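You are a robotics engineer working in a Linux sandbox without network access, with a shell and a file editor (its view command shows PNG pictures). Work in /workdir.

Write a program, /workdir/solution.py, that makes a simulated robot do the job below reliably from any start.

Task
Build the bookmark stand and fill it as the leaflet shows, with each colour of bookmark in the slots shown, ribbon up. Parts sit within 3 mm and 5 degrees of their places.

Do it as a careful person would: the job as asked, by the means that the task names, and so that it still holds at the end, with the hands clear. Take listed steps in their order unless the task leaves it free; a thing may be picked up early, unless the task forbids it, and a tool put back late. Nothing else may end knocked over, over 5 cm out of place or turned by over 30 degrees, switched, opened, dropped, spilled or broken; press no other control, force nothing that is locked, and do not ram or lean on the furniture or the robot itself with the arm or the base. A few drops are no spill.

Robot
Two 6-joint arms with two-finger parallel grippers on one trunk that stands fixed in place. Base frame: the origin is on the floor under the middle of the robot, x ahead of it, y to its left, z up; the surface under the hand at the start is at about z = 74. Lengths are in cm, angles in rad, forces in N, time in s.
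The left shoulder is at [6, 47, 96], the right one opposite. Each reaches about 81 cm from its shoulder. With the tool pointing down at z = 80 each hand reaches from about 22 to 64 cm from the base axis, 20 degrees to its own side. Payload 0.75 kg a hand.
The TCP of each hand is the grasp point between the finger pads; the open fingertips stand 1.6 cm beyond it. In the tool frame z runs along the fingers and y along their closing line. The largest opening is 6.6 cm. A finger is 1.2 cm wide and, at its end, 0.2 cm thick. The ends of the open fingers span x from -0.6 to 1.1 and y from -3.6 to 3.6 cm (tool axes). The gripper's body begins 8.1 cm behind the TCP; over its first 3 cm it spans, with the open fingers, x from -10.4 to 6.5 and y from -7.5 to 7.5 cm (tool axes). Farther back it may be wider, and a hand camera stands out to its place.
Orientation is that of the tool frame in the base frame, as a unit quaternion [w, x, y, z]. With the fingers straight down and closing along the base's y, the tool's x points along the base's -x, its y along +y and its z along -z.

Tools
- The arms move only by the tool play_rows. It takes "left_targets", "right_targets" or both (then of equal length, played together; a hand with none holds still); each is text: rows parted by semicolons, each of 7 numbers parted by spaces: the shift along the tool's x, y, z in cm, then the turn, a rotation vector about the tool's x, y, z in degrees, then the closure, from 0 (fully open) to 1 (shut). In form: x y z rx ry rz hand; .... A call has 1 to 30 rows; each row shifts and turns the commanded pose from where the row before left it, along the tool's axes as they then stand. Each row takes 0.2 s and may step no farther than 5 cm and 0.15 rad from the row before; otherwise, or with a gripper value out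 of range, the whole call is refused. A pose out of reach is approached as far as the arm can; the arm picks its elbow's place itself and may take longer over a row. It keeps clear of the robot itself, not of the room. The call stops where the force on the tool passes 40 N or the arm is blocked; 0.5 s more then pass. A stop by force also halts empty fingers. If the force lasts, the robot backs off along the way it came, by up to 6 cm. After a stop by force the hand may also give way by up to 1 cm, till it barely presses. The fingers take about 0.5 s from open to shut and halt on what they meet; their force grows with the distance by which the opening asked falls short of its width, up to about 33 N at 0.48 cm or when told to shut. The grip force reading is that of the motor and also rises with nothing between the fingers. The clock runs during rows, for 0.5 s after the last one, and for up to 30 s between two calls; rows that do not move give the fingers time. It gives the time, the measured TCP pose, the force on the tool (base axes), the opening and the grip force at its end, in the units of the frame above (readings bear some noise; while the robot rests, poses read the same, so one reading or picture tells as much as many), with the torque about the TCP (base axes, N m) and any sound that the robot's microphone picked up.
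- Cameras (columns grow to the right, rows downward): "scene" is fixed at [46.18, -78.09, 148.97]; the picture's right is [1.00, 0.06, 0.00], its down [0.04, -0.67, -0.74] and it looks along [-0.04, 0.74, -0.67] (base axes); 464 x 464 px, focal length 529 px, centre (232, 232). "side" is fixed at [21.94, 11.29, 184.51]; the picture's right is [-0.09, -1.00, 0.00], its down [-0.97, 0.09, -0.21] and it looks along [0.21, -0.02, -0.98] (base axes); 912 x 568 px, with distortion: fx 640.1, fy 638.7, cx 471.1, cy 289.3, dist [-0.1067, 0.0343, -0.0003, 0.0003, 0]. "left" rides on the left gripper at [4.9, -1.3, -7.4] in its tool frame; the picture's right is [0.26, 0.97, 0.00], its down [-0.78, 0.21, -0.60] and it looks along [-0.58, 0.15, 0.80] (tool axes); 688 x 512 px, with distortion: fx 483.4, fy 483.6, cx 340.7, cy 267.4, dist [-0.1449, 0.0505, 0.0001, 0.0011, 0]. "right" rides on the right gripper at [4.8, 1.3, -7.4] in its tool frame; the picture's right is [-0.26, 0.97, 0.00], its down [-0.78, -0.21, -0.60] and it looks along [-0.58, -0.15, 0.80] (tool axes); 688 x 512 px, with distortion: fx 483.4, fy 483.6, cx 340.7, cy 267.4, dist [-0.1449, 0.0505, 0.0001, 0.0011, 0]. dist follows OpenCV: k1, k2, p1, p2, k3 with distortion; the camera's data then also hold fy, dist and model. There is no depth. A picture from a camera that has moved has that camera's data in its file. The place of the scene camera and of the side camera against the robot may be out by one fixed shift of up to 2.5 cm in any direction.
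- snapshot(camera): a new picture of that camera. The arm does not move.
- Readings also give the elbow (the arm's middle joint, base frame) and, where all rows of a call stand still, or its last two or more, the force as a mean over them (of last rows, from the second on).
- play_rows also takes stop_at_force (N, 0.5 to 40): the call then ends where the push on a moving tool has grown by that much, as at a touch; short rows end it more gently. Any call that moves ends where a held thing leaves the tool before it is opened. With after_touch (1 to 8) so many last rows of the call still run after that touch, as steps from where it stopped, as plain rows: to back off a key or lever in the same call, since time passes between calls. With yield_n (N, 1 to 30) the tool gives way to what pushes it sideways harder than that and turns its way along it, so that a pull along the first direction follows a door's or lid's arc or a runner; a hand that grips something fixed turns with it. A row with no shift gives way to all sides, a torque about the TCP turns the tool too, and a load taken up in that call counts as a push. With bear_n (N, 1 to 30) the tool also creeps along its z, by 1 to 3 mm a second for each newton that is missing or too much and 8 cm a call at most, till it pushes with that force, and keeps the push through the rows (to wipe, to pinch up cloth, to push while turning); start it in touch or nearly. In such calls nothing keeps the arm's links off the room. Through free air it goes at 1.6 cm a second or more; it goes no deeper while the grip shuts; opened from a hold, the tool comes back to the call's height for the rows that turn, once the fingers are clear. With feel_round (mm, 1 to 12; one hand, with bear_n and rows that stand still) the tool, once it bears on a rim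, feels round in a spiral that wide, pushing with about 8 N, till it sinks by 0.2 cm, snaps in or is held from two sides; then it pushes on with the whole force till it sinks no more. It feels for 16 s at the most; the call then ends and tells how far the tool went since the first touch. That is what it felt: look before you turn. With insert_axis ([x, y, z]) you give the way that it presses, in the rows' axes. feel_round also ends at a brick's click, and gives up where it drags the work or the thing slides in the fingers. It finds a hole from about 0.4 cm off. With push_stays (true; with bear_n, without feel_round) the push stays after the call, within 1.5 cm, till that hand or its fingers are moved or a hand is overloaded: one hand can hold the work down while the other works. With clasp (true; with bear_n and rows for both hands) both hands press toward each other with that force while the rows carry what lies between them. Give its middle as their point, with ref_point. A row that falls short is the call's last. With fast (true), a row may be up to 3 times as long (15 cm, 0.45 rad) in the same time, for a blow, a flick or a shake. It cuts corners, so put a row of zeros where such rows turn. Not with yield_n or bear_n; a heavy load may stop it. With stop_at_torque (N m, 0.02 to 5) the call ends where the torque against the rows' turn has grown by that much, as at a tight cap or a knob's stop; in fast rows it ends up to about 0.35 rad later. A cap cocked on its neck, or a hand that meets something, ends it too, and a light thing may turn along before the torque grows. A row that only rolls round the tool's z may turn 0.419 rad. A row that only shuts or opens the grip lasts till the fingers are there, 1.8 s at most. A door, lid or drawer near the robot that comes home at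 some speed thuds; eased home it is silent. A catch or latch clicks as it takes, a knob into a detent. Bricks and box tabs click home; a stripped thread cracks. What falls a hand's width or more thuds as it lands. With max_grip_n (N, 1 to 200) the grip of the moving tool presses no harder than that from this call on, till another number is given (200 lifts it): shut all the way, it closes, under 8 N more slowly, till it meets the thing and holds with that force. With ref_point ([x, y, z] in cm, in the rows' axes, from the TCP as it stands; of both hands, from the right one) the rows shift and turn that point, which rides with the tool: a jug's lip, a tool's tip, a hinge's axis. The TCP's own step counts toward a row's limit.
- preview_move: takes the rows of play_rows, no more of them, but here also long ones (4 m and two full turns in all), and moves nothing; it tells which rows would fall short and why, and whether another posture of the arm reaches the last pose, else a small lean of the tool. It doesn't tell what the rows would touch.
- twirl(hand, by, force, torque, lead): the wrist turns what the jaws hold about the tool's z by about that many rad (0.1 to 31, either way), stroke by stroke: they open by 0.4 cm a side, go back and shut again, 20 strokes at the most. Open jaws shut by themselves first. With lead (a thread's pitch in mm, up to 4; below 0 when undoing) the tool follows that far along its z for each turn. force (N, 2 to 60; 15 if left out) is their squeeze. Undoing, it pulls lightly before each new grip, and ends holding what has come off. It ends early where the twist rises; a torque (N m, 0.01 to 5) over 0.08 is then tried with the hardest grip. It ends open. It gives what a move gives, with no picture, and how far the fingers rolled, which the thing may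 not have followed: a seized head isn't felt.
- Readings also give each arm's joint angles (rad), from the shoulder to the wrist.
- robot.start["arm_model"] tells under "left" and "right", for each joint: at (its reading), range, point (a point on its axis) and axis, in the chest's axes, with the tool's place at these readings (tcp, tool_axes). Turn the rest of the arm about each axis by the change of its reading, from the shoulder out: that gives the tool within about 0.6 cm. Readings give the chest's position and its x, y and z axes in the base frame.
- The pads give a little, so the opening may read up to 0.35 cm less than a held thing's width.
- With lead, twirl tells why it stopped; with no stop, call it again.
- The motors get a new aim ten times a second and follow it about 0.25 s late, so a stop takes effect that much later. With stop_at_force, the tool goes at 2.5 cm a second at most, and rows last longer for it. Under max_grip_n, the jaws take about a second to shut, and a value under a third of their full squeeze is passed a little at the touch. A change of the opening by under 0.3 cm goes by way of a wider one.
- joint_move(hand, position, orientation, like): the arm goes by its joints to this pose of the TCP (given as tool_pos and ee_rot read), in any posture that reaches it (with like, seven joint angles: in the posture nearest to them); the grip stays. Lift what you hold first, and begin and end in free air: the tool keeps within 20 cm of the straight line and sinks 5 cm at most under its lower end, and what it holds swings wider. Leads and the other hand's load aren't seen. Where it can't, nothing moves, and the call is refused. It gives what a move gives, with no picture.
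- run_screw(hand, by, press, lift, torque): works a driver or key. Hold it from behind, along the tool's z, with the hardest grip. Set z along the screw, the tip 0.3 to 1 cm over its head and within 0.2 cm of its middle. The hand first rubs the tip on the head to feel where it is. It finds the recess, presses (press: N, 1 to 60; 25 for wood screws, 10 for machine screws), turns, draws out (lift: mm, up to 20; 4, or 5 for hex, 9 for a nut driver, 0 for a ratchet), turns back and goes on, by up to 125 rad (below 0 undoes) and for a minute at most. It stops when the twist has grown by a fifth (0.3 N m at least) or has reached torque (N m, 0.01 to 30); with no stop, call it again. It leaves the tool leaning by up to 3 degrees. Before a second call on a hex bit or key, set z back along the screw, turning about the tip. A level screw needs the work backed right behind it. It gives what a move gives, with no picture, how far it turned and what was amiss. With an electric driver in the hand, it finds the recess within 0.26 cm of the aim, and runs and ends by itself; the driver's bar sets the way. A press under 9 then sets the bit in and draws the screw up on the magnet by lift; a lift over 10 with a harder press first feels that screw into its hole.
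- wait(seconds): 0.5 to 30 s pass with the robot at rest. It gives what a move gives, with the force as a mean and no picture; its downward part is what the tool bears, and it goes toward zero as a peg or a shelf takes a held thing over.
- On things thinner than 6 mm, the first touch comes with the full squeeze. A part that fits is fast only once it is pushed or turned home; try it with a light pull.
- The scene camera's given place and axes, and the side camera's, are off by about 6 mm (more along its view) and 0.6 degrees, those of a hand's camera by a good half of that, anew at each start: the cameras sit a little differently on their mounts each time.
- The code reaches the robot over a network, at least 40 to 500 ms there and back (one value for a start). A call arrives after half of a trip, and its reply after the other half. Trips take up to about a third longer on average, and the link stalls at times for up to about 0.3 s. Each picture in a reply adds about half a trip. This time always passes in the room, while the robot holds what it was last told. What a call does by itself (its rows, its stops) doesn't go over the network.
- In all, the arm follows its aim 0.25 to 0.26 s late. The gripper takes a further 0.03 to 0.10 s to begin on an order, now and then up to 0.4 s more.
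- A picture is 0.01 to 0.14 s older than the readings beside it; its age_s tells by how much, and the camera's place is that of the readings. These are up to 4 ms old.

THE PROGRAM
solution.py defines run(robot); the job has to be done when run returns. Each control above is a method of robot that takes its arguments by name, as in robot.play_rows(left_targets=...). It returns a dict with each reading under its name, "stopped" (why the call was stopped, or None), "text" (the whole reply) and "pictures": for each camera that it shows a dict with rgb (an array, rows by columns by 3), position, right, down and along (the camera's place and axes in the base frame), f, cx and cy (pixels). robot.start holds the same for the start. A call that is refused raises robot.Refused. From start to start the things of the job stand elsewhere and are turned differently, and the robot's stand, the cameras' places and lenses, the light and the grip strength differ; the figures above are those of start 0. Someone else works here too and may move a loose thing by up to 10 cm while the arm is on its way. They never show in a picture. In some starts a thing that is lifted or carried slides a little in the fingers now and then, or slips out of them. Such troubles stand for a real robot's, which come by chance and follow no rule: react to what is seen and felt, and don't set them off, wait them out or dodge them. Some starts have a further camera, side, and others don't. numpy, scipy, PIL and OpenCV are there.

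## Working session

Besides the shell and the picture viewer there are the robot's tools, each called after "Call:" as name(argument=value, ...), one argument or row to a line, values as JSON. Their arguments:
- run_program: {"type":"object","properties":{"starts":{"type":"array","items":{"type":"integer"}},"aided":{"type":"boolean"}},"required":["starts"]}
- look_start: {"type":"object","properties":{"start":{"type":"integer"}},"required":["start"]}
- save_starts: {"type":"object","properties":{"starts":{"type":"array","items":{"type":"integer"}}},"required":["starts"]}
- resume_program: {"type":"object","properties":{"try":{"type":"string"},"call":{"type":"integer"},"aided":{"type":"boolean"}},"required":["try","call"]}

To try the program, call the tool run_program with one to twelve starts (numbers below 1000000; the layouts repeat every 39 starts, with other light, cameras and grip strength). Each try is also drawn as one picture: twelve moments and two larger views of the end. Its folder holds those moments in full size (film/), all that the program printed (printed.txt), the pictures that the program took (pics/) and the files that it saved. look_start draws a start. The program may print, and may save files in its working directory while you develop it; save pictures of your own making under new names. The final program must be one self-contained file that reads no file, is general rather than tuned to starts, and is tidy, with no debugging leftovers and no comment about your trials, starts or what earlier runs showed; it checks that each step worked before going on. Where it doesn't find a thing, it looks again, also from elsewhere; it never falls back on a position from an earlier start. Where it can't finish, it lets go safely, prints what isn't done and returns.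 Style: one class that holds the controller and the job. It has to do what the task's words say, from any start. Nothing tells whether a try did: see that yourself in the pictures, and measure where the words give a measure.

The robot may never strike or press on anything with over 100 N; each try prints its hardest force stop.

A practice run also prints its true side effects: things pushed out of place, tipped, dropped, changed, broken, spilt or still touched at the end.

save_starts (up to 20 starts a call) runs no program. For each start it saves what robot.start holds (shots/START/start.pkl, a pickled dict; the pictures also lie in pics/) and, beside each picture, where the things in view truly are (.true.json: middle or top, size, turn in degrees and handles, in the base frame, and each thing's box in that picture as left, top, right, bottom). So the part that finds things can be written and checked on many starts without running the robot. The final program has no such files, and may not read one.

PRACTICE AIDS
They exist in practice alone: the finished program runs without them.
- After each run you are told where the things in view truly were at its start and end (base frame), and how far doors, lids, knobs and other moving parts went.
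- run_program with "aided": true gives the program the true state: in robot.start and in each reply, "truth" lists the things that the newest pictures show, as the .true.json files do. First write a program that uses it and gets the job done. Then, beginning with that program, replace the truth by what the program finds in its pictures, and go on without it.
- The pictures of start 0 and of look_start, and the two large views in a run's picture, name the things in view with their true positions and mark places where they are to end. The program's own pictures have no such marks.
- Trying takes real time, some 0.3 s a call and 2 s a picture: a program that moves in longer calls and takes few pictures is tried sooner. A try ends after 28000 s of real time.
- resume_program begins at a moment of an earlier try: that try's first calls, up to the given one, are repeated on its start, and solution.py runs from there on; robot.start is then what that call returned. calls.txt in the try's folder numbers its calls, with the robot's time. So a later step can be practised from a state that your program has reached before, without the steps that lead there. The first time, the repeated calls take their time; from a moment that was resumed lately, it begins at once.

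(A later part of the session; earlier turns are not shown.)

View /workdir/my/m.jpg

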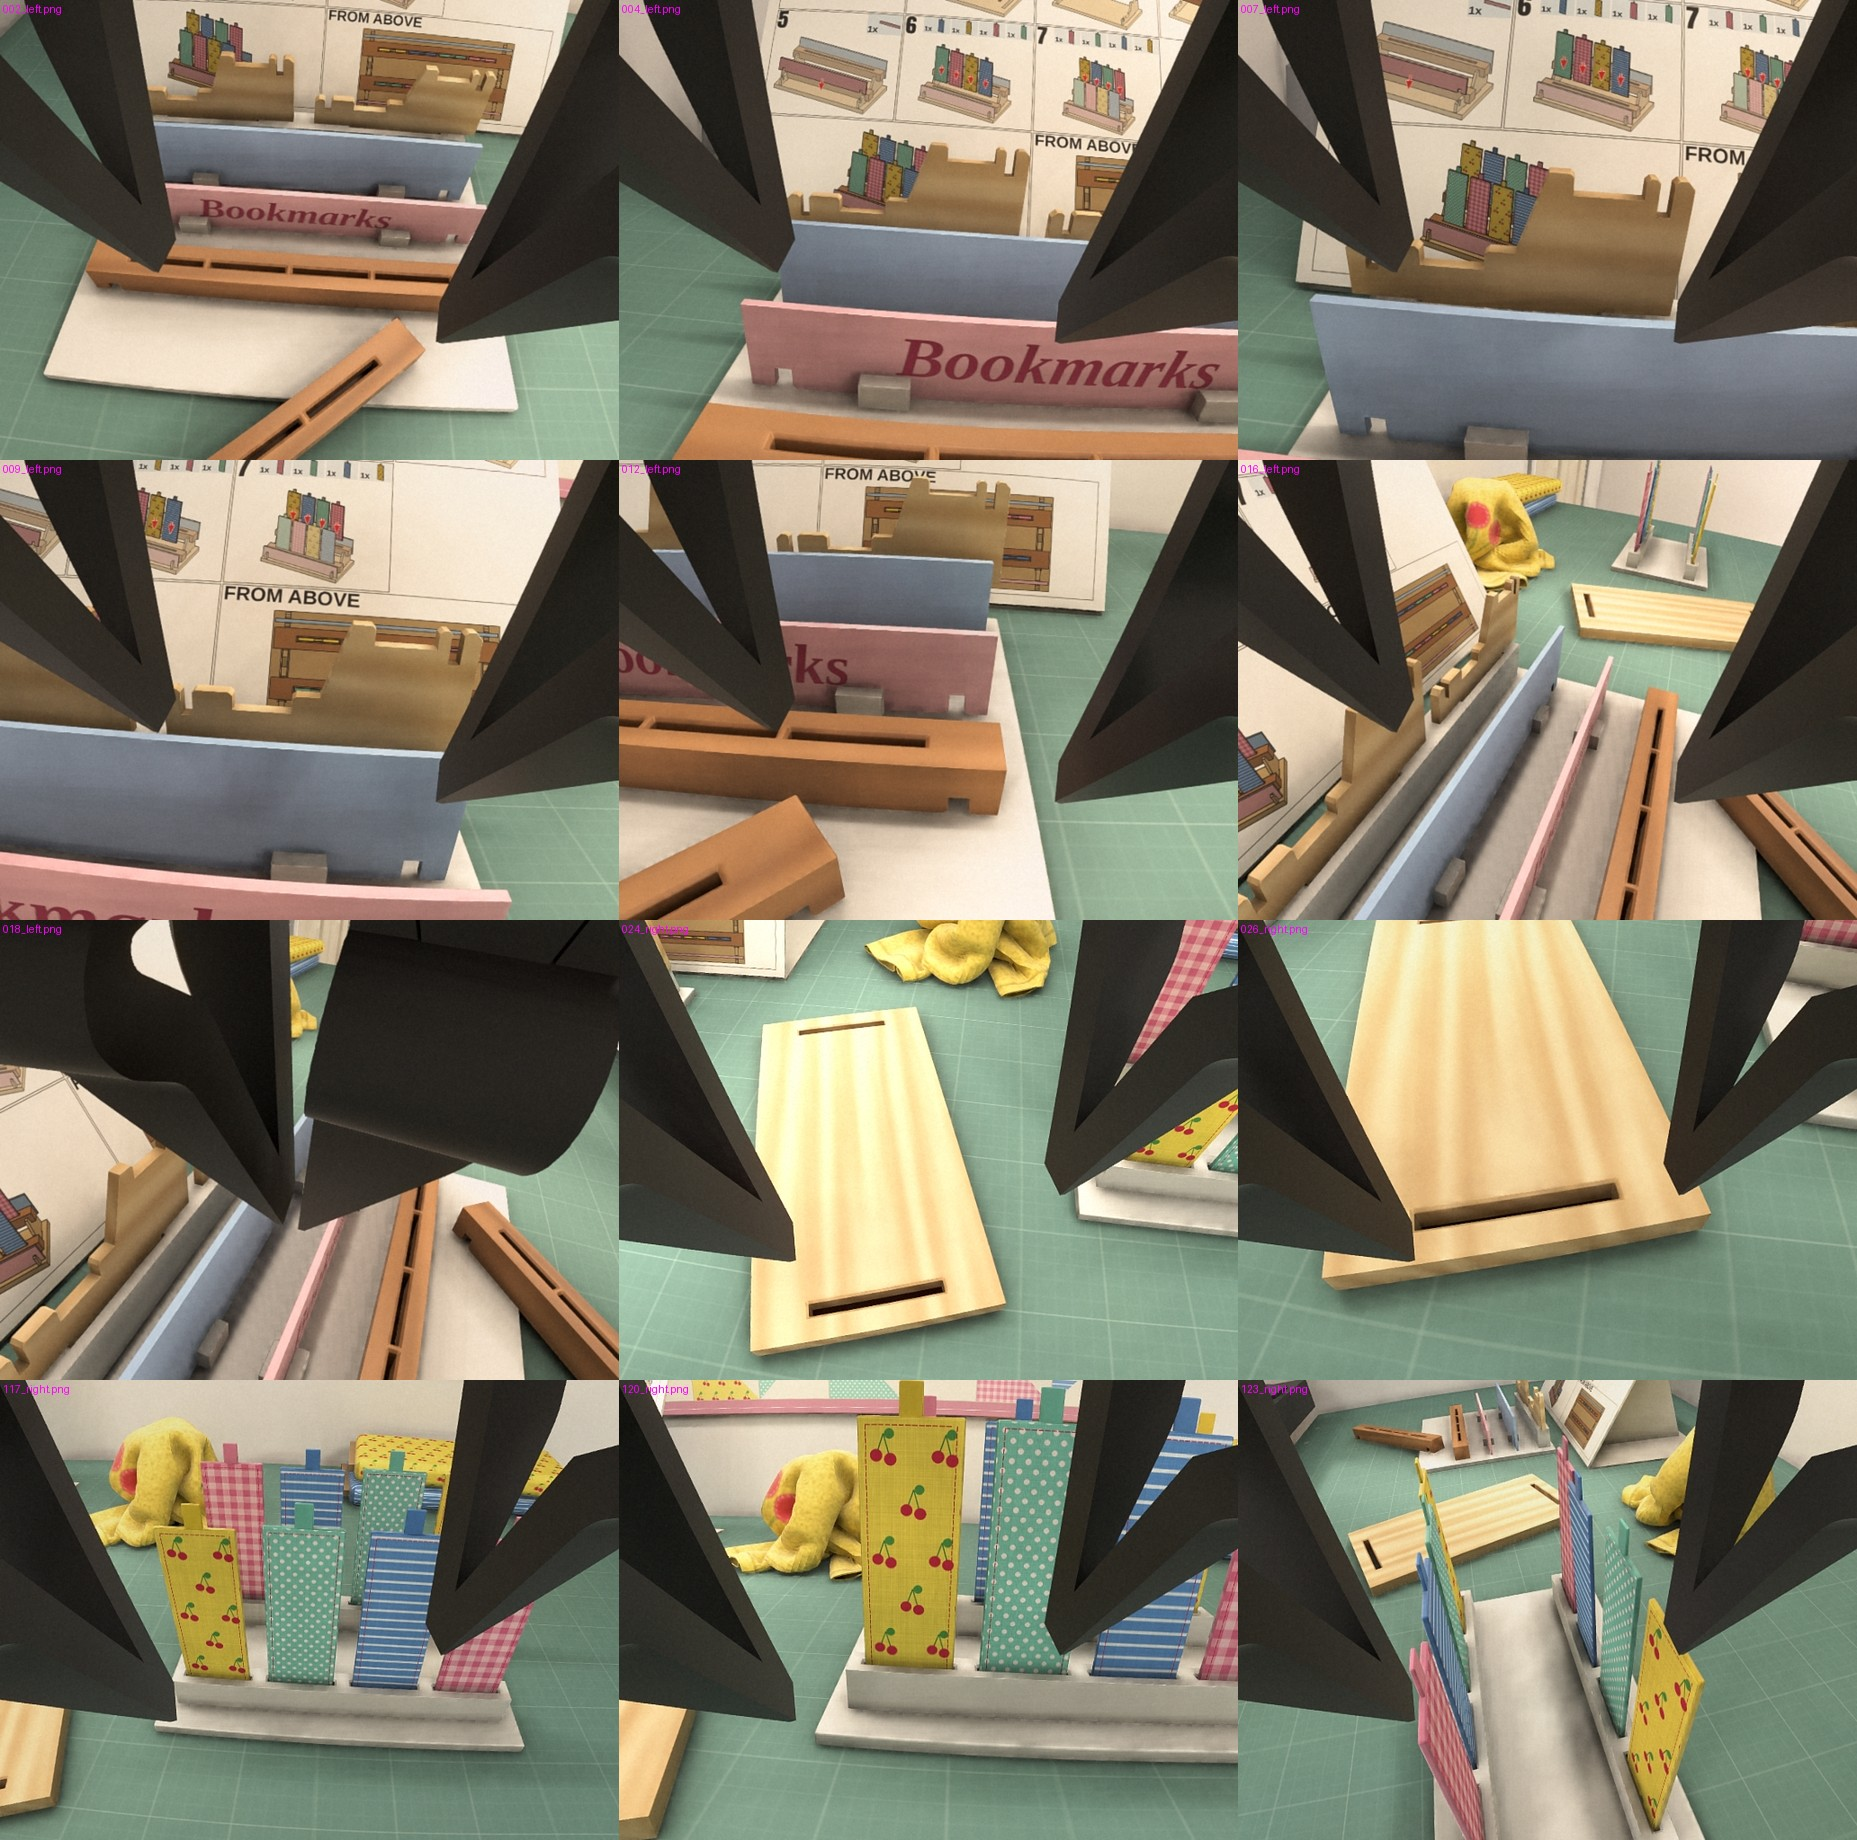

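```bash
cd /workdir; cat > dev/v0.py <<'E'
import numpy as np, cv2
from types import SimpleNamespace as Record
from scipy.spatial.transform import Rotation
def frame(p=(0,0,0),R=None):
    T=np.eye(4); T[:3,3]=p
    if R is not None: T[:3,:3]=R
    return T
def rot(ax,deg): return Rotation.from_euler(ax,deg,degrees=True).as_matrix()
inv=np.linalg.inv
def apply(T,P): return np.asarray(P,float)@T[:3,:3].T+T[:3,3]
def campose(p):
    R=np.array([p['right'],p['down'],p['along']]).T; u,_,v=np.linalg.svd(R)
    return frame(p['position'],u@v)
def Kd(p): return np.array([[p['f'],0,p['cx']],[0,p.get('fy',p['f']),p['cy']],[0,0,1]]),np.array(p.get('dist',np.zeros(5)),float)
def project(p,Pc):
    x=Pc[...,0]/Pc[...,2];y=Pc[...,1]/Pc[...,2];d=p.get('dist',np.zeros(5))
    r=x*x+y*y;k=1+d[0]*r+d[1]*r*r
    x,y=x*k+2*d[2]*x*y+d[3]*(r+2*x*x),y*k+d[2]*(r+2*y*y)+2*d[3]*x*y
    return np.stack([p['f']*x+p['cx'],p.get('fy',p['f'])*y+p['cy']],-1)
def pnp(p,X,uv):
    K,d=Kd(p);W=inv(campose(p))
    ok,r,t=cv2.solvePnP(np.array(X,float),np.array(uv,float),K,d,cv2.Rodrigues(W[:3,:3])[0],W[:3,3].copy().reshape(3,1),True)
    return inv(frame(t.ravel(),cv2.Rodrigues(r)[0]))
def rectify(p,T,o,u,v,ur,vr,s):
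    a,b=np.meshgrid(np.arange(ur[0],ur[1],1/s),np.arange(vr[1],vr[0],-1/s))
    X=np.array(o)+a[...,None]*np.array(u)+b[...,None]*np.array(v)
    m=project(p,apply(inv(T),X)).astype(np.float32)
    im=cv2.remap(p['rgb'],m[...,0],m[...,1],cv2.INTER_CUBIC)
    for x in range(int(np.ceil(ur[0])),int(ur[1])+1):
        for y in range(int(np.ceil(vr[0])),int(vr[1])+1):
            cv2.drawMarker(im,(int(round((x-ur[0])*s)),int(round((vr[1]-y)*s))),(255,0,255),cv2.MARKER_CROSS,7)
        cv2.putText(im,str(x),(int((x-ur[0])*s),12),0,.45,(255,0,0))
    for y in range(int(np.ceil(vr[0])),int(vr[1])+1): cv2.putText(im,str(y),(0,int((vr[1]-y)*s)),0,.45,(255,0,0))
    return im
E
cat > dev/geo.py <<'E'
"""Builds the bookmark stand and fills it, guided by the two hand cameras."""
from types import SimpleNamespace as Record

import cv2
import numpy as np
from numpy.linalg import inv, norm
from scipy.spatial.transform import Rotation


# ---------------------------------------------------------------- poses

def frame(position=(0, 0, 0), rotation=None):
    pose = np.eye(4)
    pose[:3, 3] = position
    if rotation is not None:
        pose[:3, :3] = rotation
    return pose


def turn(axis, degrees):
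    return Rotation.from_euler(axis, degrees, degrees=True).as_matrix()


def flat(x, y, z, yaw=0.0):
    return frame((x, y, z), turn("z", yaw))


def yaw_of(pose):
    return np.degrees(np.arctan2(pose[1, 0], pose[0, 0]))


def wrap(degrees, period=360.0):
    return (degrees + period / 2) % period - period / 2


def apply(pose, points):
    return np.asarray(points, float) @ pose[:3, :3].T + pose[:3, 3]


def twist(vector):
    """The pose for a shift (cm) and a rotation vector (rad)."""
    return frame(vector[:3], cv2.Rodrigues(np.array(vector[3:], float))[0])


def untwist(pose):
    return np.concatenate([pose[:3, 3], Rotation.from_matrix(pose[:3, :3]).as_rotvec()])


def skew(v):
    return np.array([[0, -v[2], v[1]], [v[2], 0, -v[0]], [-v[1], v[0], 0]])


def adjoint(pose):
    """Maps a small twist in the pose's own axes to the same motion in its parent's axes."""
    rotation = pose[:3, :3]
    return np.block([[rotation, skew(pose[:3, 3]) @ rotation], [np.zeros((3, 3)), rotation]])


def spread(x, y, z, about_x, about_y, about_z):
    """The covariance of a twist from its deviations in cm and degrees."""
    return np.diag(np.square([x, y, z, *np.radians([about_x, about_y, about_z])]))


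# ---------------------------------------------------------------- shapes

def prism(outline, y0, y1):
    """Edges of an anticlockwise (x, z) outline drawn out along y: ends, face normals, convexity."""
    points = np.array([(x, 0.0, z) for x, z in outline])
    steps = np.roll(points, -1, 0) - points
    normals = np.stack([steps[:, 2], 0 * steps[:, 1], -steps[:, 0]], 1) / norm(steps, axis=1)[:, None]
    y = np.array([0.0, 1, 0])
    edges = []
    for i, (point, step, normal) in enumerate(zip(points, steps, normals)):
        edges.append((point + y0 * y, point + step + y0 * y, normal, -y, True))
        edges.append((point + y1 * y, point + step + y1 * y, normal, y, True))
        edges.append((point + y0 * y, point + y1 * y, normal, normals[i - 1], step @ normals[i - 1] < 0))
    return edges


def block(x0, x1, y0, y1, z0, z1):
    return prism([(x0, z0), (x1, z0), (x1, z1), (x0, z1)], y0, y1)


def pocket(x0, x1, y0, y1, z0, z1):
    """Rim and floor edges of a slot that is open at the top."""
    corners = np.array([(x0, y0, 0.0), (x1, y0, 0), (x1, y1, 0), (x0, y1, 0)])
    up = np.array([0.0, 0, 1])
    edges = []
    for a, b in zip(corners, np.roll(corners, -1, 0)):
        wall = np.cross(up, b - a) / norm(b - a)
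        edges += [(a + z1 * up, b + z1 * up, up, wall, True), (a + z0 * up, b + z0 * up, up, wall, False)]
    return edges


def shape(edges, solids, colour, spacing=0.3):
    """Sample points along the edges, with boxes (x0, x1, y0, y1, z0, z1) that hide what is behind."""
    rows = []
    for a, b, first, second, convex in edges:
        count = max(1, int(norm(b - a) / spacing))
        for part in (np.arange(count) + 0.5) / count:
            rows.append([*(a + part * (b - a)), *((b - a) / norm(b - a)), *first, *second, convex, count])
    rows = np.array(rows, float)
    solids = np.array(solids, float).reshape(-1, 3, 2)
    return Record(points=rows[:, :3], along=rows[:, 3:6], first=rows[:, 6:9], second=rows[:, 9:12],
                  convex=rows[:, 12] > 0, weight=np.clip(np.sqrt(12 / rows[:, 13]), 0.35, 1.5),
                  low=solids[..., 0], high=solids[..., 1], colour=colour)
E
cat > dev/t0.py <<'E'
from geo import *
from v0 import project,campose,rectify
def robot_mask(rgb):
    b=cv2.GaussianBlur(rgb,(0,0),1.2).astype(np.int16); mx=b.max(2); mn=b.min(2)
    m=((mx<80)&(mx-mn<14+0.12*mx)).astype(np.uint8)
    m=cv2.morphologyEx(m,cv2.MORPH_OPEN,np.ones((7,7)))
    n,l,st,_=cv2.connectedComponentsWithStats(m)
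    m=(st[:,4]>2500)[l]&(l>0)
    return cv2.dilate(m.astype(np.uint8),np.ones((11,11)))>0
def hidden(eye,P,bodies):
    out=np.zeros(len(P),bool)
    for sh,T in bodies:
        W=inv(T);o=apply(W,eye);d=apply(W,P)-o; d[np.abs(d)<1e-9]=1e-9
        a=(sh.low+.03-o)/d[:,None];b=(sh.high-.03-o)/d[:,None]
        t0=np.minimum(a,b).max(2);t1=np.maximum(a,b).min(2)
        out|=((t0<t1)&(t0<1)&(t1>0)).any(1)
    return out
def samples(p,C,bodies,use=None):
    out=[]
    for k,(sh,T) in enumerate(bodies):
        if use is not None and k not in use: continue
        v=apply(inv(T),C[:3,3])-sh.points; v/=norm(v,axis=1)[:,None]
        a=(v*sh.first).sum(1)>0.03;b=(v*sh.second).sum(1)>0.03
        M=inv(C)@T;Pc=apply(M,sh.points)
        ok=np.where(sh.convex,a|b,a&b)&(Pc[:,2]>2)&(np.abs(Pc[:,:2]).max(1)<Pc[:,2])
        i=np.flatnonzero(ok); i=i[~hidden(C[:3,3],apply(T,sh.points[i]),bodies)]
        out.append(np.c_[Pc[i],sh.along[i]@M[:3,:3].T,sh.weight[i],np.full(len(i),k)])
    o=np.vstack(out);uv=project(p,o[:,:3]);h,w=p['rgb'].shape[:2]
    ok=(uv>3).all(1)&(uv<[w-4,h-4]).all(1)
    return o[ok],uv[ok]
def fitcam(p,C,bodies,cov,ranges=(60,25,8,4,3)):
    if 'sm' not in p:
        p['sm']=cv2.GaussianBlur(np.sqrt(p['rgb'].astype(np.float32))*16,(0,0),0.9); p['mask']=robot_mask(p['rgb']).astype(np.float32)
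    rng=np.random.default_rng(0)
    for R in ranges:
        o,uv=samples(p,C,bodies);Pc=o[:,:3]
        t=project(p,Pc+.01*o[:,3:6])-uv;t/=norm(t,axis=1)[:,None]+1e-12;n=np.c_[-t[:,1],t[:,0]]
        g=np.stack([((project(p,Pc+.001*e)-uv)*n).sum(1)*1000 for e in np.eye(3)],1)
        J=-np.c_[g,np.cross(Pc,g)]
        s=np.arange(-R-1,R+2)
        def prof(off,im):
            m=(uv[:,None]+s[None,:,None]*n[:,None]+off*t[:,None]).astype(np.float32)
            return cv2.remap(im,m[...,0],m[...,1],cv2.INTER_LINEAR,borderMode=cv2.BORDER_REPLICATE)
        a,b,c=prof(-1,p['sm']),prof(0,p['sm']),prof(1,p['sm']);m=(a+b+c)/3
        G=norm(m[:,2:]-m[:,:-2],axis=2)/2; X=norm(a-c,axis=2)[:,1:-1]/2
        msk=prof(0,p['mask'])[:,1:-1]>0
        E=np.maximum(G-1.5*X,0);L=E**2/(E**2+2.5**2);L[msk]=0.1
        w=o[:,6]
        if R>5:
            mu=np.zeros(6);S=cov*(R/60)**2
            for it in range(8):
                sg=max(.7,R/12*.7**it);Ls=cv2.GaussianBlur(L,(0,1),sg)
                D=rng.multivariate_normal(mu,S,1500);D[0]=mu
                k=np.clip(np.rint(D@J.T).astype(int)+R,0,2*R)
                sc=Ls[np.arange(len(L)),k]@w-0.5*np.einsum('ij,jk,ik->i',D,inv(cov),D)
                e=D[np.argsort(-sc)[:40]];mu=e[:10].mean(0);S=np.cov(e.T)*1.3
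            C=C@twist(e[0]);continue
        pk=np.zeros_like(G,bool);pk[:,1:-1]=(G[:,1:-1]>=G[:,2:])&(G[:,1:-1]>G[:,:-2])
        Lp=L*pk*~msk;k=np.argmax(Lp*np.exp(-.5*(s[1:-1]/(R/2))**2),1).clip(1,2*R-1);i=np.arange(len(k))
        r=k-R+.5*(G[i,k-1]-G[i,k+1])/(G[i,k-1]-2*G[i,k]+G[i,k+1]-1e-9);q=Lp[i,k];r[q==0]=0
        d=np.zeros(6)
        for it in range(8):
            ww=w*q/(1+((r-J@d)/.6)**2)**2
            H=(J.T*ww)@J+inv(cov);d=np.linalg.solve(H,(J.T*ww)@r)
        C=C@twist(d)
    vis=~msk[:,R]
    return C,((q>.4)&(np.abs(r-J@d)<1))[vis].mean(),inv(H)
def draw(p,C,bodies,z=1):
    im=cv2.resize(p['rgb'],None,fx=z,fy=z,interpolation=cv2.INTER_CUBIC);o,uv=samples(p,C,bodies)
    for u in uv: cv2.circle(im,tuple(np.rint(((u+.5)*z-.5)*16).astype(int)),14,(255,0,255),-1,cv2.LINE_AA,4)
    return im[::-1,::-1].copy()
def box(sx,sy,z0,z1):
    b=(-sx/2,sx/2,-sy/2,sy/2,z0,z1);return shape(block(*b),[b],None)
def grid(ims,cols):
    ims=list(ims)+[ims[0]*0]*(-len(ims)%cols)
    return np.vstack([np.hstack(ims[i:i+cols]) for i in range(0,len(ims),cols)])
def save(im,f='/workdir/my/m.jpg'): cv2.imwrite(f,im[...,::-1])
E
cd dev; cat > a1.py <<'E'
from t0 import *
import pickle
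log=pickle.load(open('../runs/005_start0/log.pkl','rb'))+pickle.load(open('../runs/004_start0/log.pkl','rb'))
P=[p for r in log for c,p in r['pictures'].items() if c in('left','right')]
B=[(box(28,22,0,.8),flat(54.5-2.0,27.5,74,-90)),(box(25.2,2.4,0,2.2),flat(50.7,27.5,74.8,-90)),(box(25.2,.4,0,4),flat(55.3,27.5,74.8,-90)),(box(25.2,.4,0,5.6),flat(59.5,27.5,74.8,-90)),
 (box(25.6,13,0,1.4),flat(49.9,-6.3,74,-161)),(box(26,15,0,.8),flat(53.5,-34.1,74,-91))]
B[0]=(B[0][0],flat(54.5,27.5,74,-90))
for i in range(4):
  for j in(-4.5,4.5): B.append((box(4.5,.3,0,14),B[5][1]@flat((i-1.5)*5.8,j,1)))
ims=[];out={}
for i in [0,1,4,5,7,8,9,10,11,15,22]:
    p=P[i];C0=campose(p);C,q,S=fitcam(p,C0,B,spread(.7,.7,.7,3,3,3));d=untwist(inv(C0)@C);out[i]=(p,C)
    print(i,round(q,2),np.round(C[:3,3]-C0[:3,3],2),np.round(np.degrees(C0[:3,:3]@d[3:]),1));ims.append(draw(p,C,B))
save(cv2.resize(grid(ims,4),None,fx=.7,fy=.7,interpolation=cv2.INTER_AREA));pickle.dump(out,open('../my/fit.pkl','wb'))
E
time python3 a1.py
```

```text
0 0.81 [-0.04 -0.56  0.24] [-1.7 -0.7  3.2]
1 0.89 [-0.18 -0.71  0.21] [-3.  -0.8  2.4]
4 0.9 [-0.22 -0.64  0.3 ] [-2.9 -0.3  2.6]
5 0.65 [-0.55 -0.18  0.15] [-0.5  0.3  3.4]
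7 0.61 [-0.44  0.55  0.49] [-3.5 -1.5  2.8]
8 0.74 [-0.16 -0.38  0.48] [-1.3 -0.8  3.2]
9 0.43 [-0.64  0.1   0.35] [-2.3 -1.7  2. ]
10 0.47 [-0.29  0.08  0.34] [-2.4 -1.5  2.5]
11 0.52 [ 0.05 -0.24  0.63] [-1.7 -0.3  2.5]
15 0.72 [-0.28 -0.65  0.09] [-1.6 -1.4  3.1]
22 0.87 [ 0.05 -0.62  0.27] [-2.4 -0.5  2.8]
real	0m11.489s
user	0m19.091s
sys	0m1.497s
```

View /workdir/my/m.jpg

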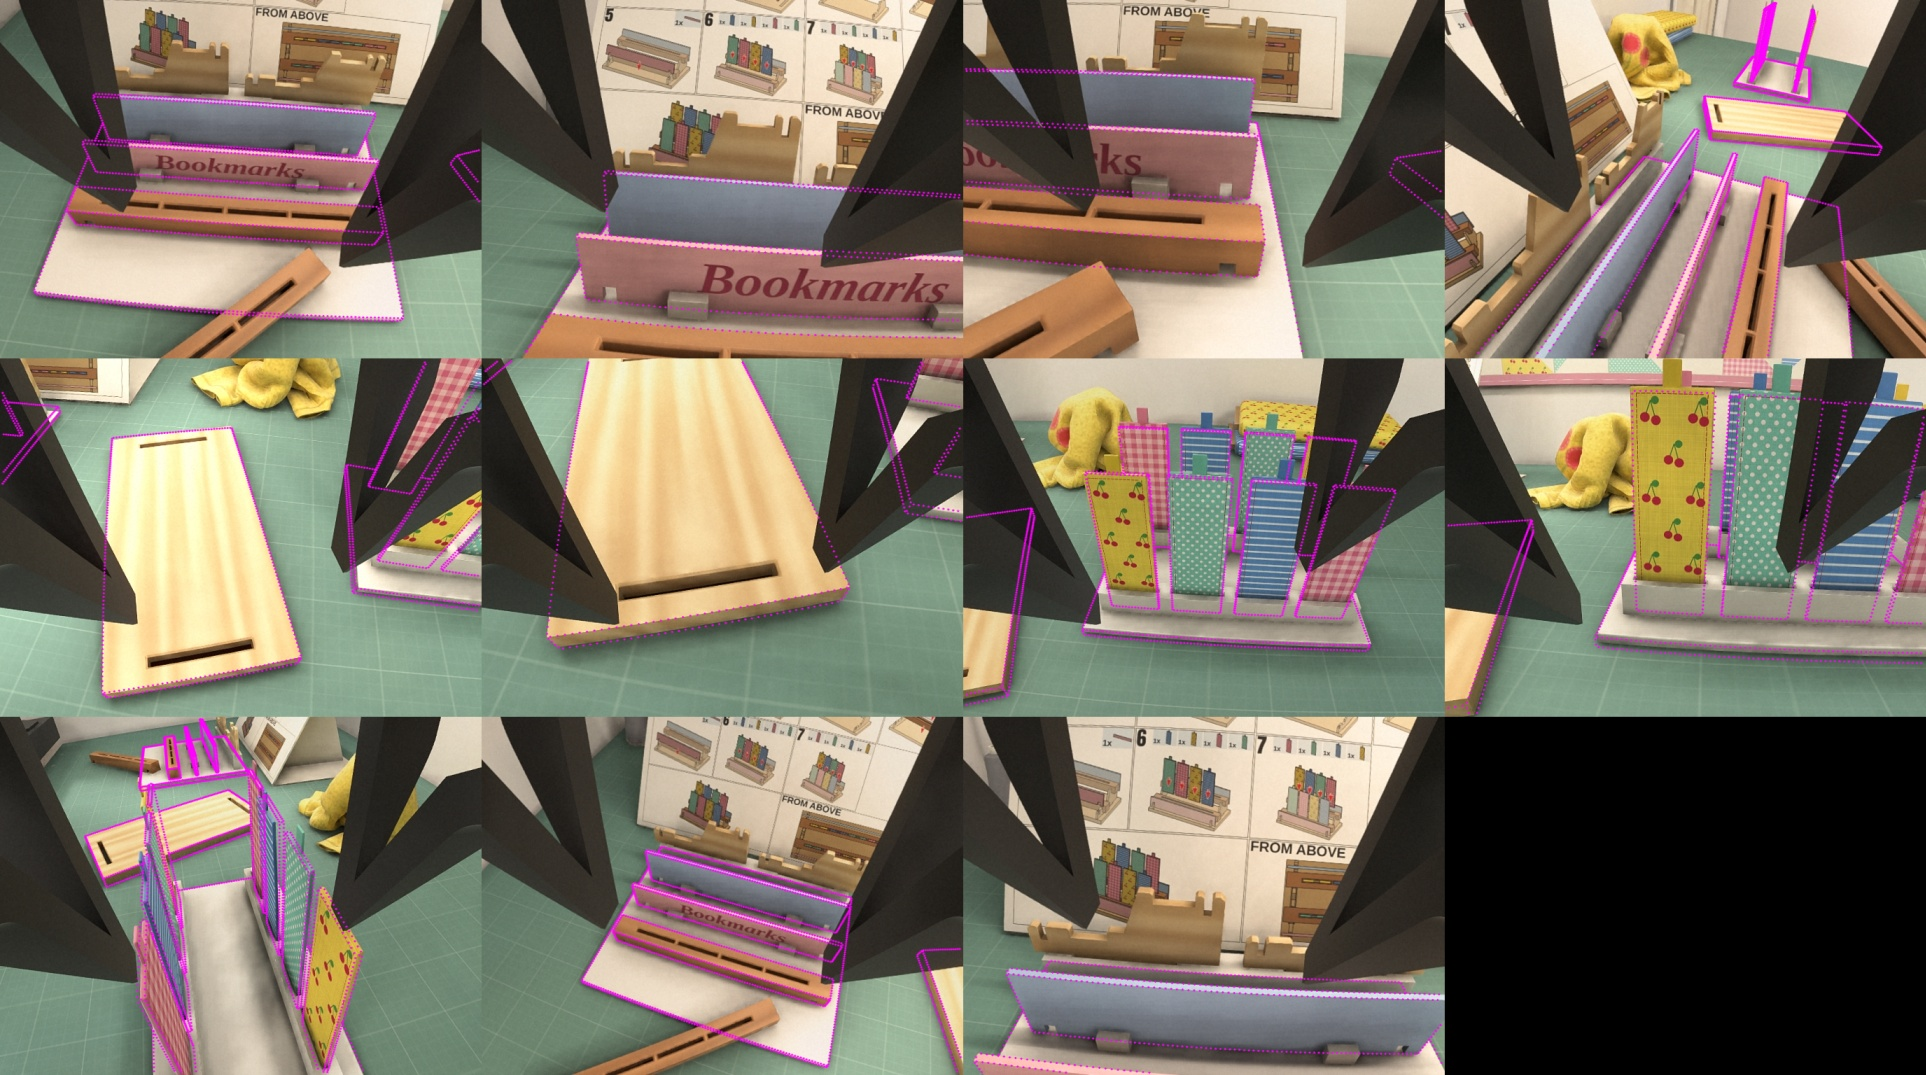

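```bash
cd /workdir/dev; cat > a2.py <<'E'
from t0 import *
import pickle
F=pickle.load(open('../my/fit.pkl','rb'))
def pad(ims):
    w=max(i.shape[1] for i in ims);return np.vstack([np.pad(i,((0,4),(0,w-i.shape[1]),(0,0))) for i in ims])
def hs(ims):
    h=max(i.shape[0] for i in ims);return np.hstack([np.pad(i,((0,h-i.shape[0]),(0,4),(0,0))) for i in ims])
Y,Z,X=np.array([0,-1,0]),np.array([0,0,1]),np.array([1,0,0])
a=rectify(*F[22],[63.6,34.7,77.8],Y,Z,(-7,7),(-1,6.2),100)
b=hs([rectify(*F[4],[49.5,27.5,74.8],Y,Z,(9.5,13),(-.4,2.4),100),rectify(*F[1],[55.1,27.5,74.8],Y,Z,(-13,-5.5),(-.4,2.4),100),rectify(*F[22],[59.3,27.5,74.8],Y,Z,(-13,-10),(-.4,2.4),100)])
c=rectify(*F[4],[50.7,27.5,77],Y,X,(-1,13),(-1.4,1.4),100)
Bs=[(box(25.6,13,0,1.4),flat(49.9,-6.3,74,-161))];T=Bs[0][1]
p,C=F[7];C,q,_=fitcam(p,C,Bs,spread(.7,.7,.7,3,3,3),(8,4,3));print(q)
d=rectify(p,C,apply(T,[0,0,1.4]),T[:3,1],-T[:3,0],(-7,7),(-13,-10),100)
save(pad([a,b,c,d]))
E
python3 a2.py
```

```text
0.8896797153024911
```

View /workdir/my/m.jpg

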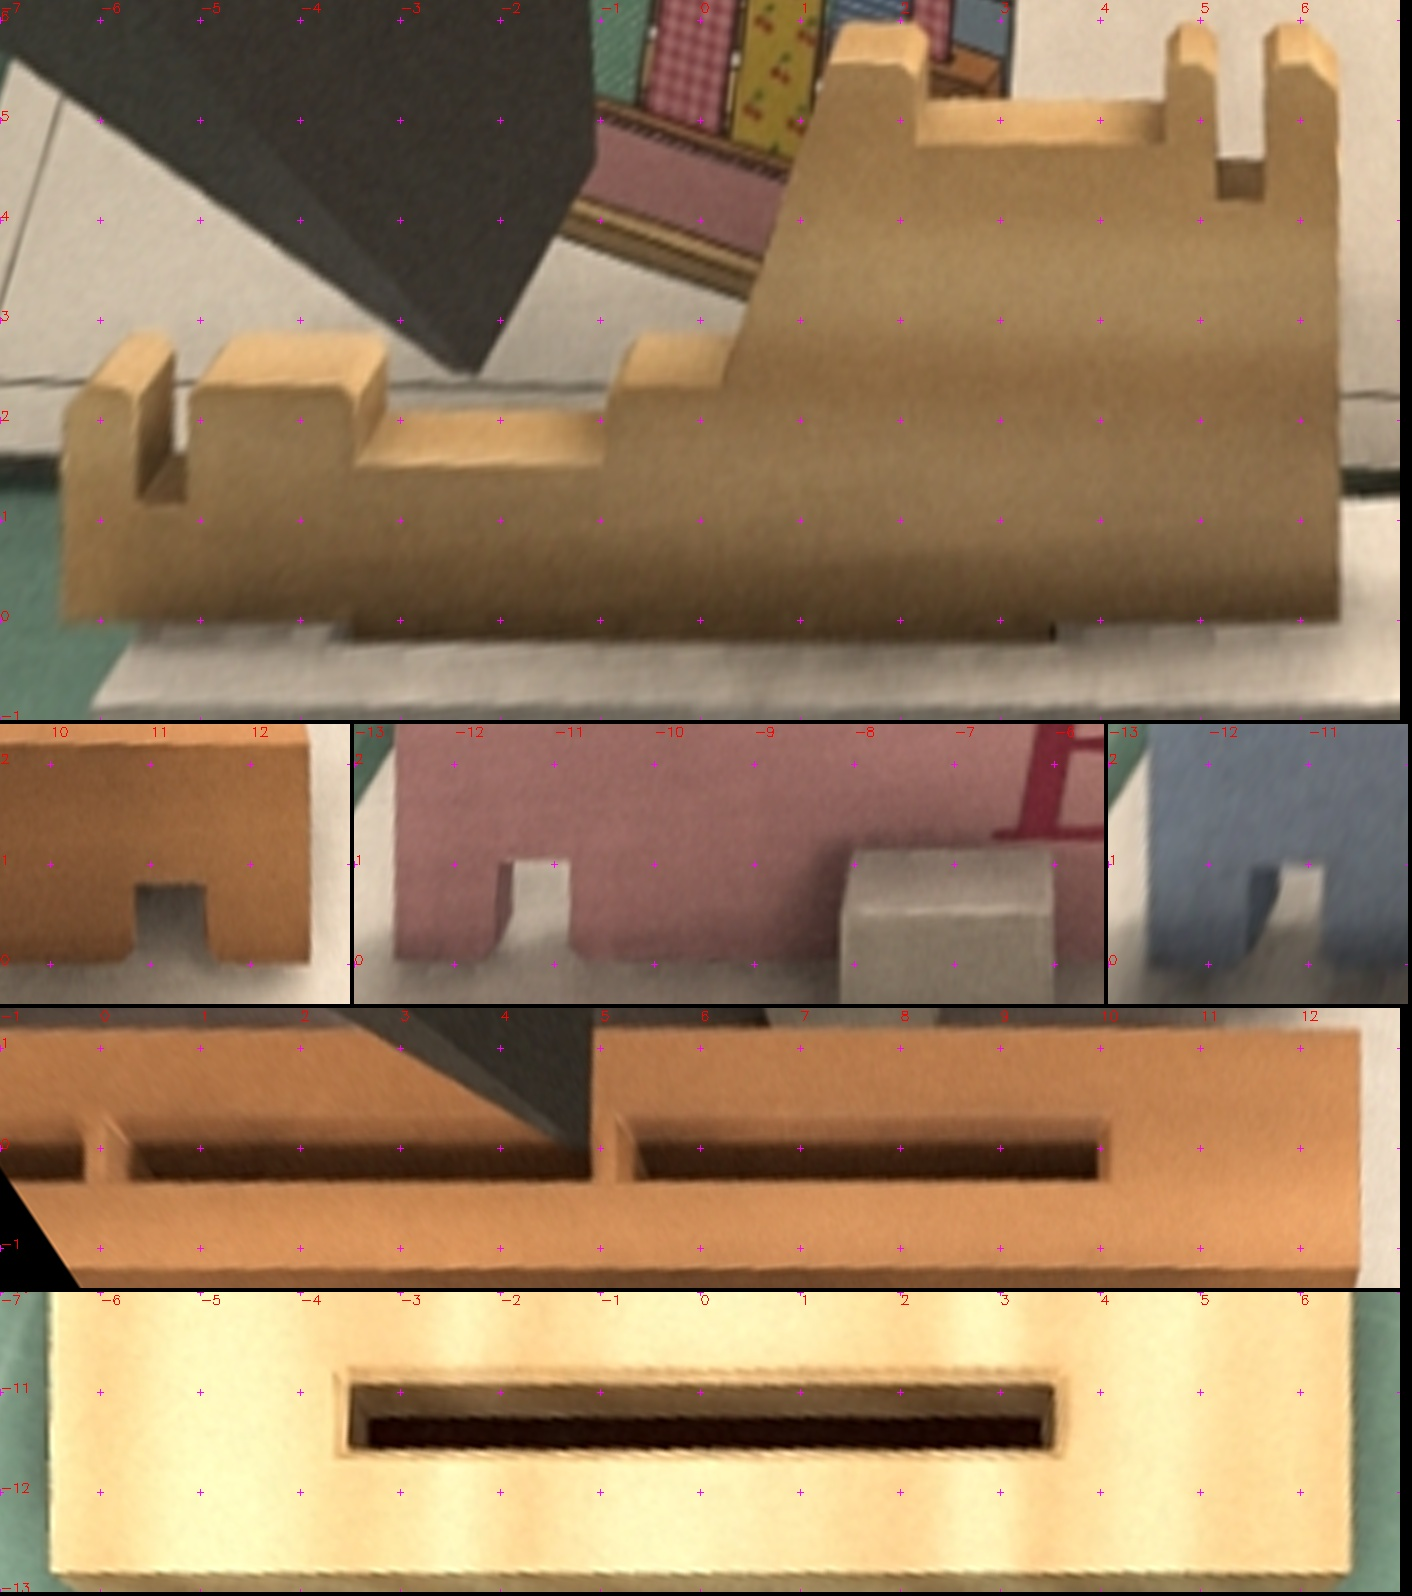

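```bash
cd /workdir/dev
cat > kin.py <<'E'
from geo import *
JOINTS=[0,1,3,4,5,6]
def arm_model(start,hand):
    m=start['arm_model'][hand]
    chest=frame(start['chest position'],np.array(start['chest axes']).T)
    axes=np.array(m['axis'])[JOINTS]@chest[:3,:3].T
    tool=chest@frame(m['tcp'],Rotation.from_matrix(np.array(m['tool_axes']).T).as_matrix())
    return Record(at=np.array(m['at'])[JOINTS],limits=np.array(m['range'])[JOINTS],points=apply(chest,np.array(m['point'])[JOINTS]),axes=axes/norm(axes,axis=1)[:,None],tool=tool)
def fk(a,q):
    T=np.eye(4);ax=[];pt=[]
    for w,p,d in zip(a.axes,a.points,q-a.at):
        ax.append(T[:3,:3]@w);pt.append(apply(T,p));R=cv2.Rodrigues(w*d)[0];T=T@frame(p-R@p,R)
    T=T@a.tool;ax=np.array(ax)
    return T,np.vstack([np.cross(ax,T[:3,3]-np.array(pt)).T,ax.T])
def gap(A,B): return np.r_[A[:3,3]-B[:3,3],Rotation.from_matrix(A[:3,:3]@B[:3,:3].T).as_rotvec()]
def ik(a,T,q):
    q=np.array(q,float)
    for i in range(30):
        F,J=fk(a,q);e=gap(T,F)
        if norm(e)<1e-6:break
        d=np.linalg.solve(J,e);q+=d/max(1,np.abs(d).max()/.3)
    return q
def rpose(r,h):
    w,x,y,z=r[h+'_ee_rot'];return frame(r[h+'_tool_pos'],Rotation.from_quat([x,y,z,w]).as_matrix())
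E
cat > a3.py <<'E'
from kin import *
import pickle
np.set_printoptions(linewidth=200,suppress=True,precision=2)
s=pickle.load(open('../shots/0/start.pkl','rb'));a=arm_model(s,'right')
st=pickle.load(open('../runs/005_start0/steps.pkl','rb'))
D=[];Tq=[]
for i,((p,R),r) in enumerate(st):
    q=np.array(r['right_joint angles'])[JOINTS];F,J=fk(a,q);qm=ik(a,rpose(r,'right'),q);qc=ik(a,frame(p,R),q)
    tau=J.T@np.r_[np.array(r['right_contact_force'])/100,r['right_wrist_torque']]
    D.append(qc-qm);Tq.append(tau)
    if i==0:q0=qm
    if i<24 or i>=48 and i%2: print(i,(qc-q0)*1000,(qc-qm)*1000,gap(F,rpose(r,'right'))[:3])
D=np.array(D);Tq=np.array(Tq)
for j in range(6): print(j,np.polyfit(D[:,j],Tq[:,j],1),np.corrcoef(D[:,j],Tq[:,j])[0,1])
E
python3 a3.py
```

```text
0 [  1.17 -10.64 -10.67   1.88   4.43  -0.96] [  1.17 -10.64 -10.67   1.88   4.43  -0.96] [0.04 0.01 0.05]
1 [ -2.1   -6.6  -17.48   1.88   7.2   -4.22] [-1.68 -5.87 -9.48  1.26  4.1  -3.54] [ 0.02 -0.01  0.02]
2 [ -5.35  -2.54 -24.35   1.88  10.01  -7.47] [ -4.89  -1.41 -13.72   1.25   3.88  -6.74] [ 0.01 -0.02 -0.02]
3 [ -8.58   1.55 -31.27   1.87  12.84 -10.7 ] [ -3.67   3.73 -14.7    2.02   6.9   -7.8 ] [0.04 0.   0.02]
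4 [-11.79   5.67 -38.25   1.87  15.7  -13.91] [ -2.77   6.92 -14.28   2.04   3.3   -4.93] [ 0.04  0.01 -0.01]
5 [-14.99   9.82 -45.3    1.87  18.6  -17.1 ] [ -3.52  10.79 -15.02   1.7    2.99  -5.53] [0.03 0.02 0.03]
6 [-11.79   5.67 -38.25   1.87  15.7  -13.91] [-0.3   6.47 -6.96  1.7  -0.75 -2.32] [0.02 0.01 0.01]
7 [ -8.58   1.55 -31.27   1.87  12.84 -10.7 ] [ 2.43  2.    0.6   3.06 -2.29 -0.12] [-0.01 -0.02  0.01]
8 [ -5.35  -2.54 -24.35   1.88  10.01  -7.47] [ 4.6  -1.16  5.23  2.72 -0.94  4.15] [0.01 0.06 0.03]
9 [ -2.1   -6.6  -17.48   1.88   7.2   -4.22] [ 5.6  -6.15  4.94  1.71 -0.04  3.56] [0.01 0.02 0.02]
10 [  1.17 -10.64 -10.67   1.88   4.43  -0.96] [  4.26 -10.15   7.29   3.4    0.33   1.54] [ 0.02 -0.04  0.  ]
11 [  4.45 -14.65  -3.92   1.88   1.68   2.33] [  4.04 -14.07   7.3    2.32  -0.13   1.74] [-0.05  0.02 -0.01]
12 [  7.76 -18.63   2.78   1.89  -1.03   5.63] [  4.38 -16.19   3.85   0.92   3.89   4.62] [0.01 0.05 0.04]
13 [ 11.08 -22.59   9.43   1.89  -3.72   8.95] [  4.9  -15.78   5.67   0.9    1.67   5.15] [-0.02 -0.03 -0.04]
14 [ 14.42 -26.52  16.01   1.89  -6.38  12.29] [  3.85 -17.17   6.82   1.14  -0.92   4.  ] [-0.01  0.02  0.03]
15 [ 17.79 -30.43  22.55   1.9   -9.01  15.65] [  3.19 -16.24   4.45   1.09   0.53   3.35] [ 0.01  0.04 -0.  ]
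16 [ 21.17 -34.31  29.03   1.9  -11.61  19.03] [  4.42 -18.03   7.39   1.07  -0.63   4.59] [ 0.04 -0.01  0.05]
17 [ 24.57 -38.16  35.45   1.9  -14.19  22.42] [  5.83 -14.7    3.19   1.05   0.24   6.01] [-0.05  0.03 -0.06]
18 [ 21.17 -34.31  29.03   1.9  -11.61  19.03] [  2.4  -10.43  -3.95   1.04   3.1    2.58] [-0.04  0.04 -0.06]
19 [ 17.79 -30.43  22.55   1.9   -9.01  15.65] [ -1.59  -5.54 -11.4    2.71   4.38  -2.13] [-0.05  0.04  0.01]
20 [ 14.42 -26.52  16.01   1.89  -6.38  12.29] [ -2.82  -2.08 -12.     1.04   2.81  -4.6 ] [-0.01  0.04  0.03]
21 [ 11.08 -22.59   9.43   1.89  -3.72   8.95] [ -5.34   1.81 -10.02   3.62   2.81  -8.19] [0.03 0.01 0.02]
22 [  7.76 -18.63   2.78   1.89  -1.03   5.63] [-3.89  5.18 -9.8   1.96  0.52 -6.04] [0.04 0.03 0.05]
23 [  4.45 -14.65  -3.92   1.88   1.68   2.33] [-3.42  8.5  -8.8   3.08  0.56 -6.03] [-0.04  0.02  0.03]
49 [  4.45 -20.08  -9.38   1.88  12.57   2.33] [  5.11   3.02 -11.26   2.02   4.16   4.93] [ 0.    0.01 -0.  ]
51 [  4.45 -25.37 -15.03   1.88  23.52   2.34] [  5.49  -3.81 -10.73   1.26   3.29   3.65] [-0.02 -0.01 -0.02]
53 [  4.45 -30.54 -20.87   1.88  34.53   2.34] [  4.64  -7.43 -11.17   1.24   7.34   2.81] [ 0.01 -0.04  0.01]
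55 [  4.45 -25.37 -15.03   1.88  23.52   2.34] [ 4.44 -2.05 -3.46  1.99  1.44  2.32] [-0.04  0.06  0.  ]
57 [  4.45 -20.08  -9.38   1.88  12.57   2.33] [ 3.61  2.89  2.43  2.75 -2.22  3.15] [-0.03  0.03  0.01]
59 [  4.45 -14.65  -3.92   1.88   1.68   2.33] [ 4.14  8.13  6.67  1.51 -0.45  4.16] [-0.01  0.05  0.05]
61 [ 4.45 -9.1   1.36  1.89 -9.15  2.32] [ 3.57  8.32  8.93  1.52 -2.9   3.57] [0.01 0.03 0.02]
63 [  4.45  -3.43   6.46   1.89 -19.91   2.32] [ 3.52 10.08  7.85  1.53 -3.57  3.51] [-0.01  0.01 -0.03]
65 [  4.45   2.37  11.37   1.89 -30.62   2.31] [ 2.88 10.13  7.78  2.95 -2.01  2.24] [-0.01  0.01  0.  ]
67 [  4.45  -3.43   6.46   1.89 -19.91   2.32] [ 2.58  4.12 -0.39  2.18  4.99  2.28] [ 0.02 -0.01 -0.05]
69 [ 4.45 -9.1   1.36  1.89 -9.15  2.32] [ 3.19 -2.36 -4.09  2.02  2.37  2.96] [-0.02 -0.02 -0.04]
71 [  4.45 -14.65  -3.92   1.88   1.68   2.33] [ 2.99 -7.37 -9.61  2.95  4.46  2.39] [0.01 0.03 0.08]
0 [-36.    -0.02] -0.5225861245259482
1 [-8.54  0.21] -0.10009063217640439
2 [-200.7    -0.24] -0.9068729506446989
3 [24.25 -0.09] 0.1513879210486188
4 [170.88  -0.15] 0.44905808062889385
5 [-14.57  -0.01] -0.9100269593517801
```

```bash
cd /workdir/dev; cat > a4.py <<'E'
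from t0 import *
from kin import *
import pickle
np.set_printoptions(linewidth=200,suppress=True,precision=3)
ims=[]
for h in('left','right'):
    Ms=[];acc={1:[],-1:[]}
    for s in range(40):
        d=pickle.load(open(f'../shots/{s}/start.pkl','rb'));p=d['pictures'][h]
        M=inv(rpose(d,h))@campose(p);Ms.append(untwist(M))
        p['rgb']=np.clip(p['rgb']*2.5,0,255).astype(np.uint8)
        for sg in acc: acc[sg].append(rectify(p,M,[0,sg*3.3,0],[1,0,0],[0,0,-1],(-2.5,2.5),(-3,4),60))
    print(h,np.mean(Ms,0),np.std(Ms,0),p['f'],p['cx'],p['dist'],d[h+'_opening'])
    for sg in acc: ims+=[acc[sg][0],acc[sg][1],np.median(acc[sg],0).astype(np.uint8)]
save(grid(ims,6))
E
python3 a4.py
```

```text
left [ 4.845 -1.278 -7.25  -0.543 -0.419  1.264] [0.065 0.047 0.026 0.001 0.001 0.001] 483.4 340.7 [-0.145  0.051  0.     0.001  0.   ] 6.6
right [ 4.859  1.287 -7.305 -0.448 -0.583  1.76 ] [0.052 0.059 0.037 0.001 0.001 0.001] 483.4 340.7 [-0.145  0.051  0.     0.001  0.   ] 6.6
```

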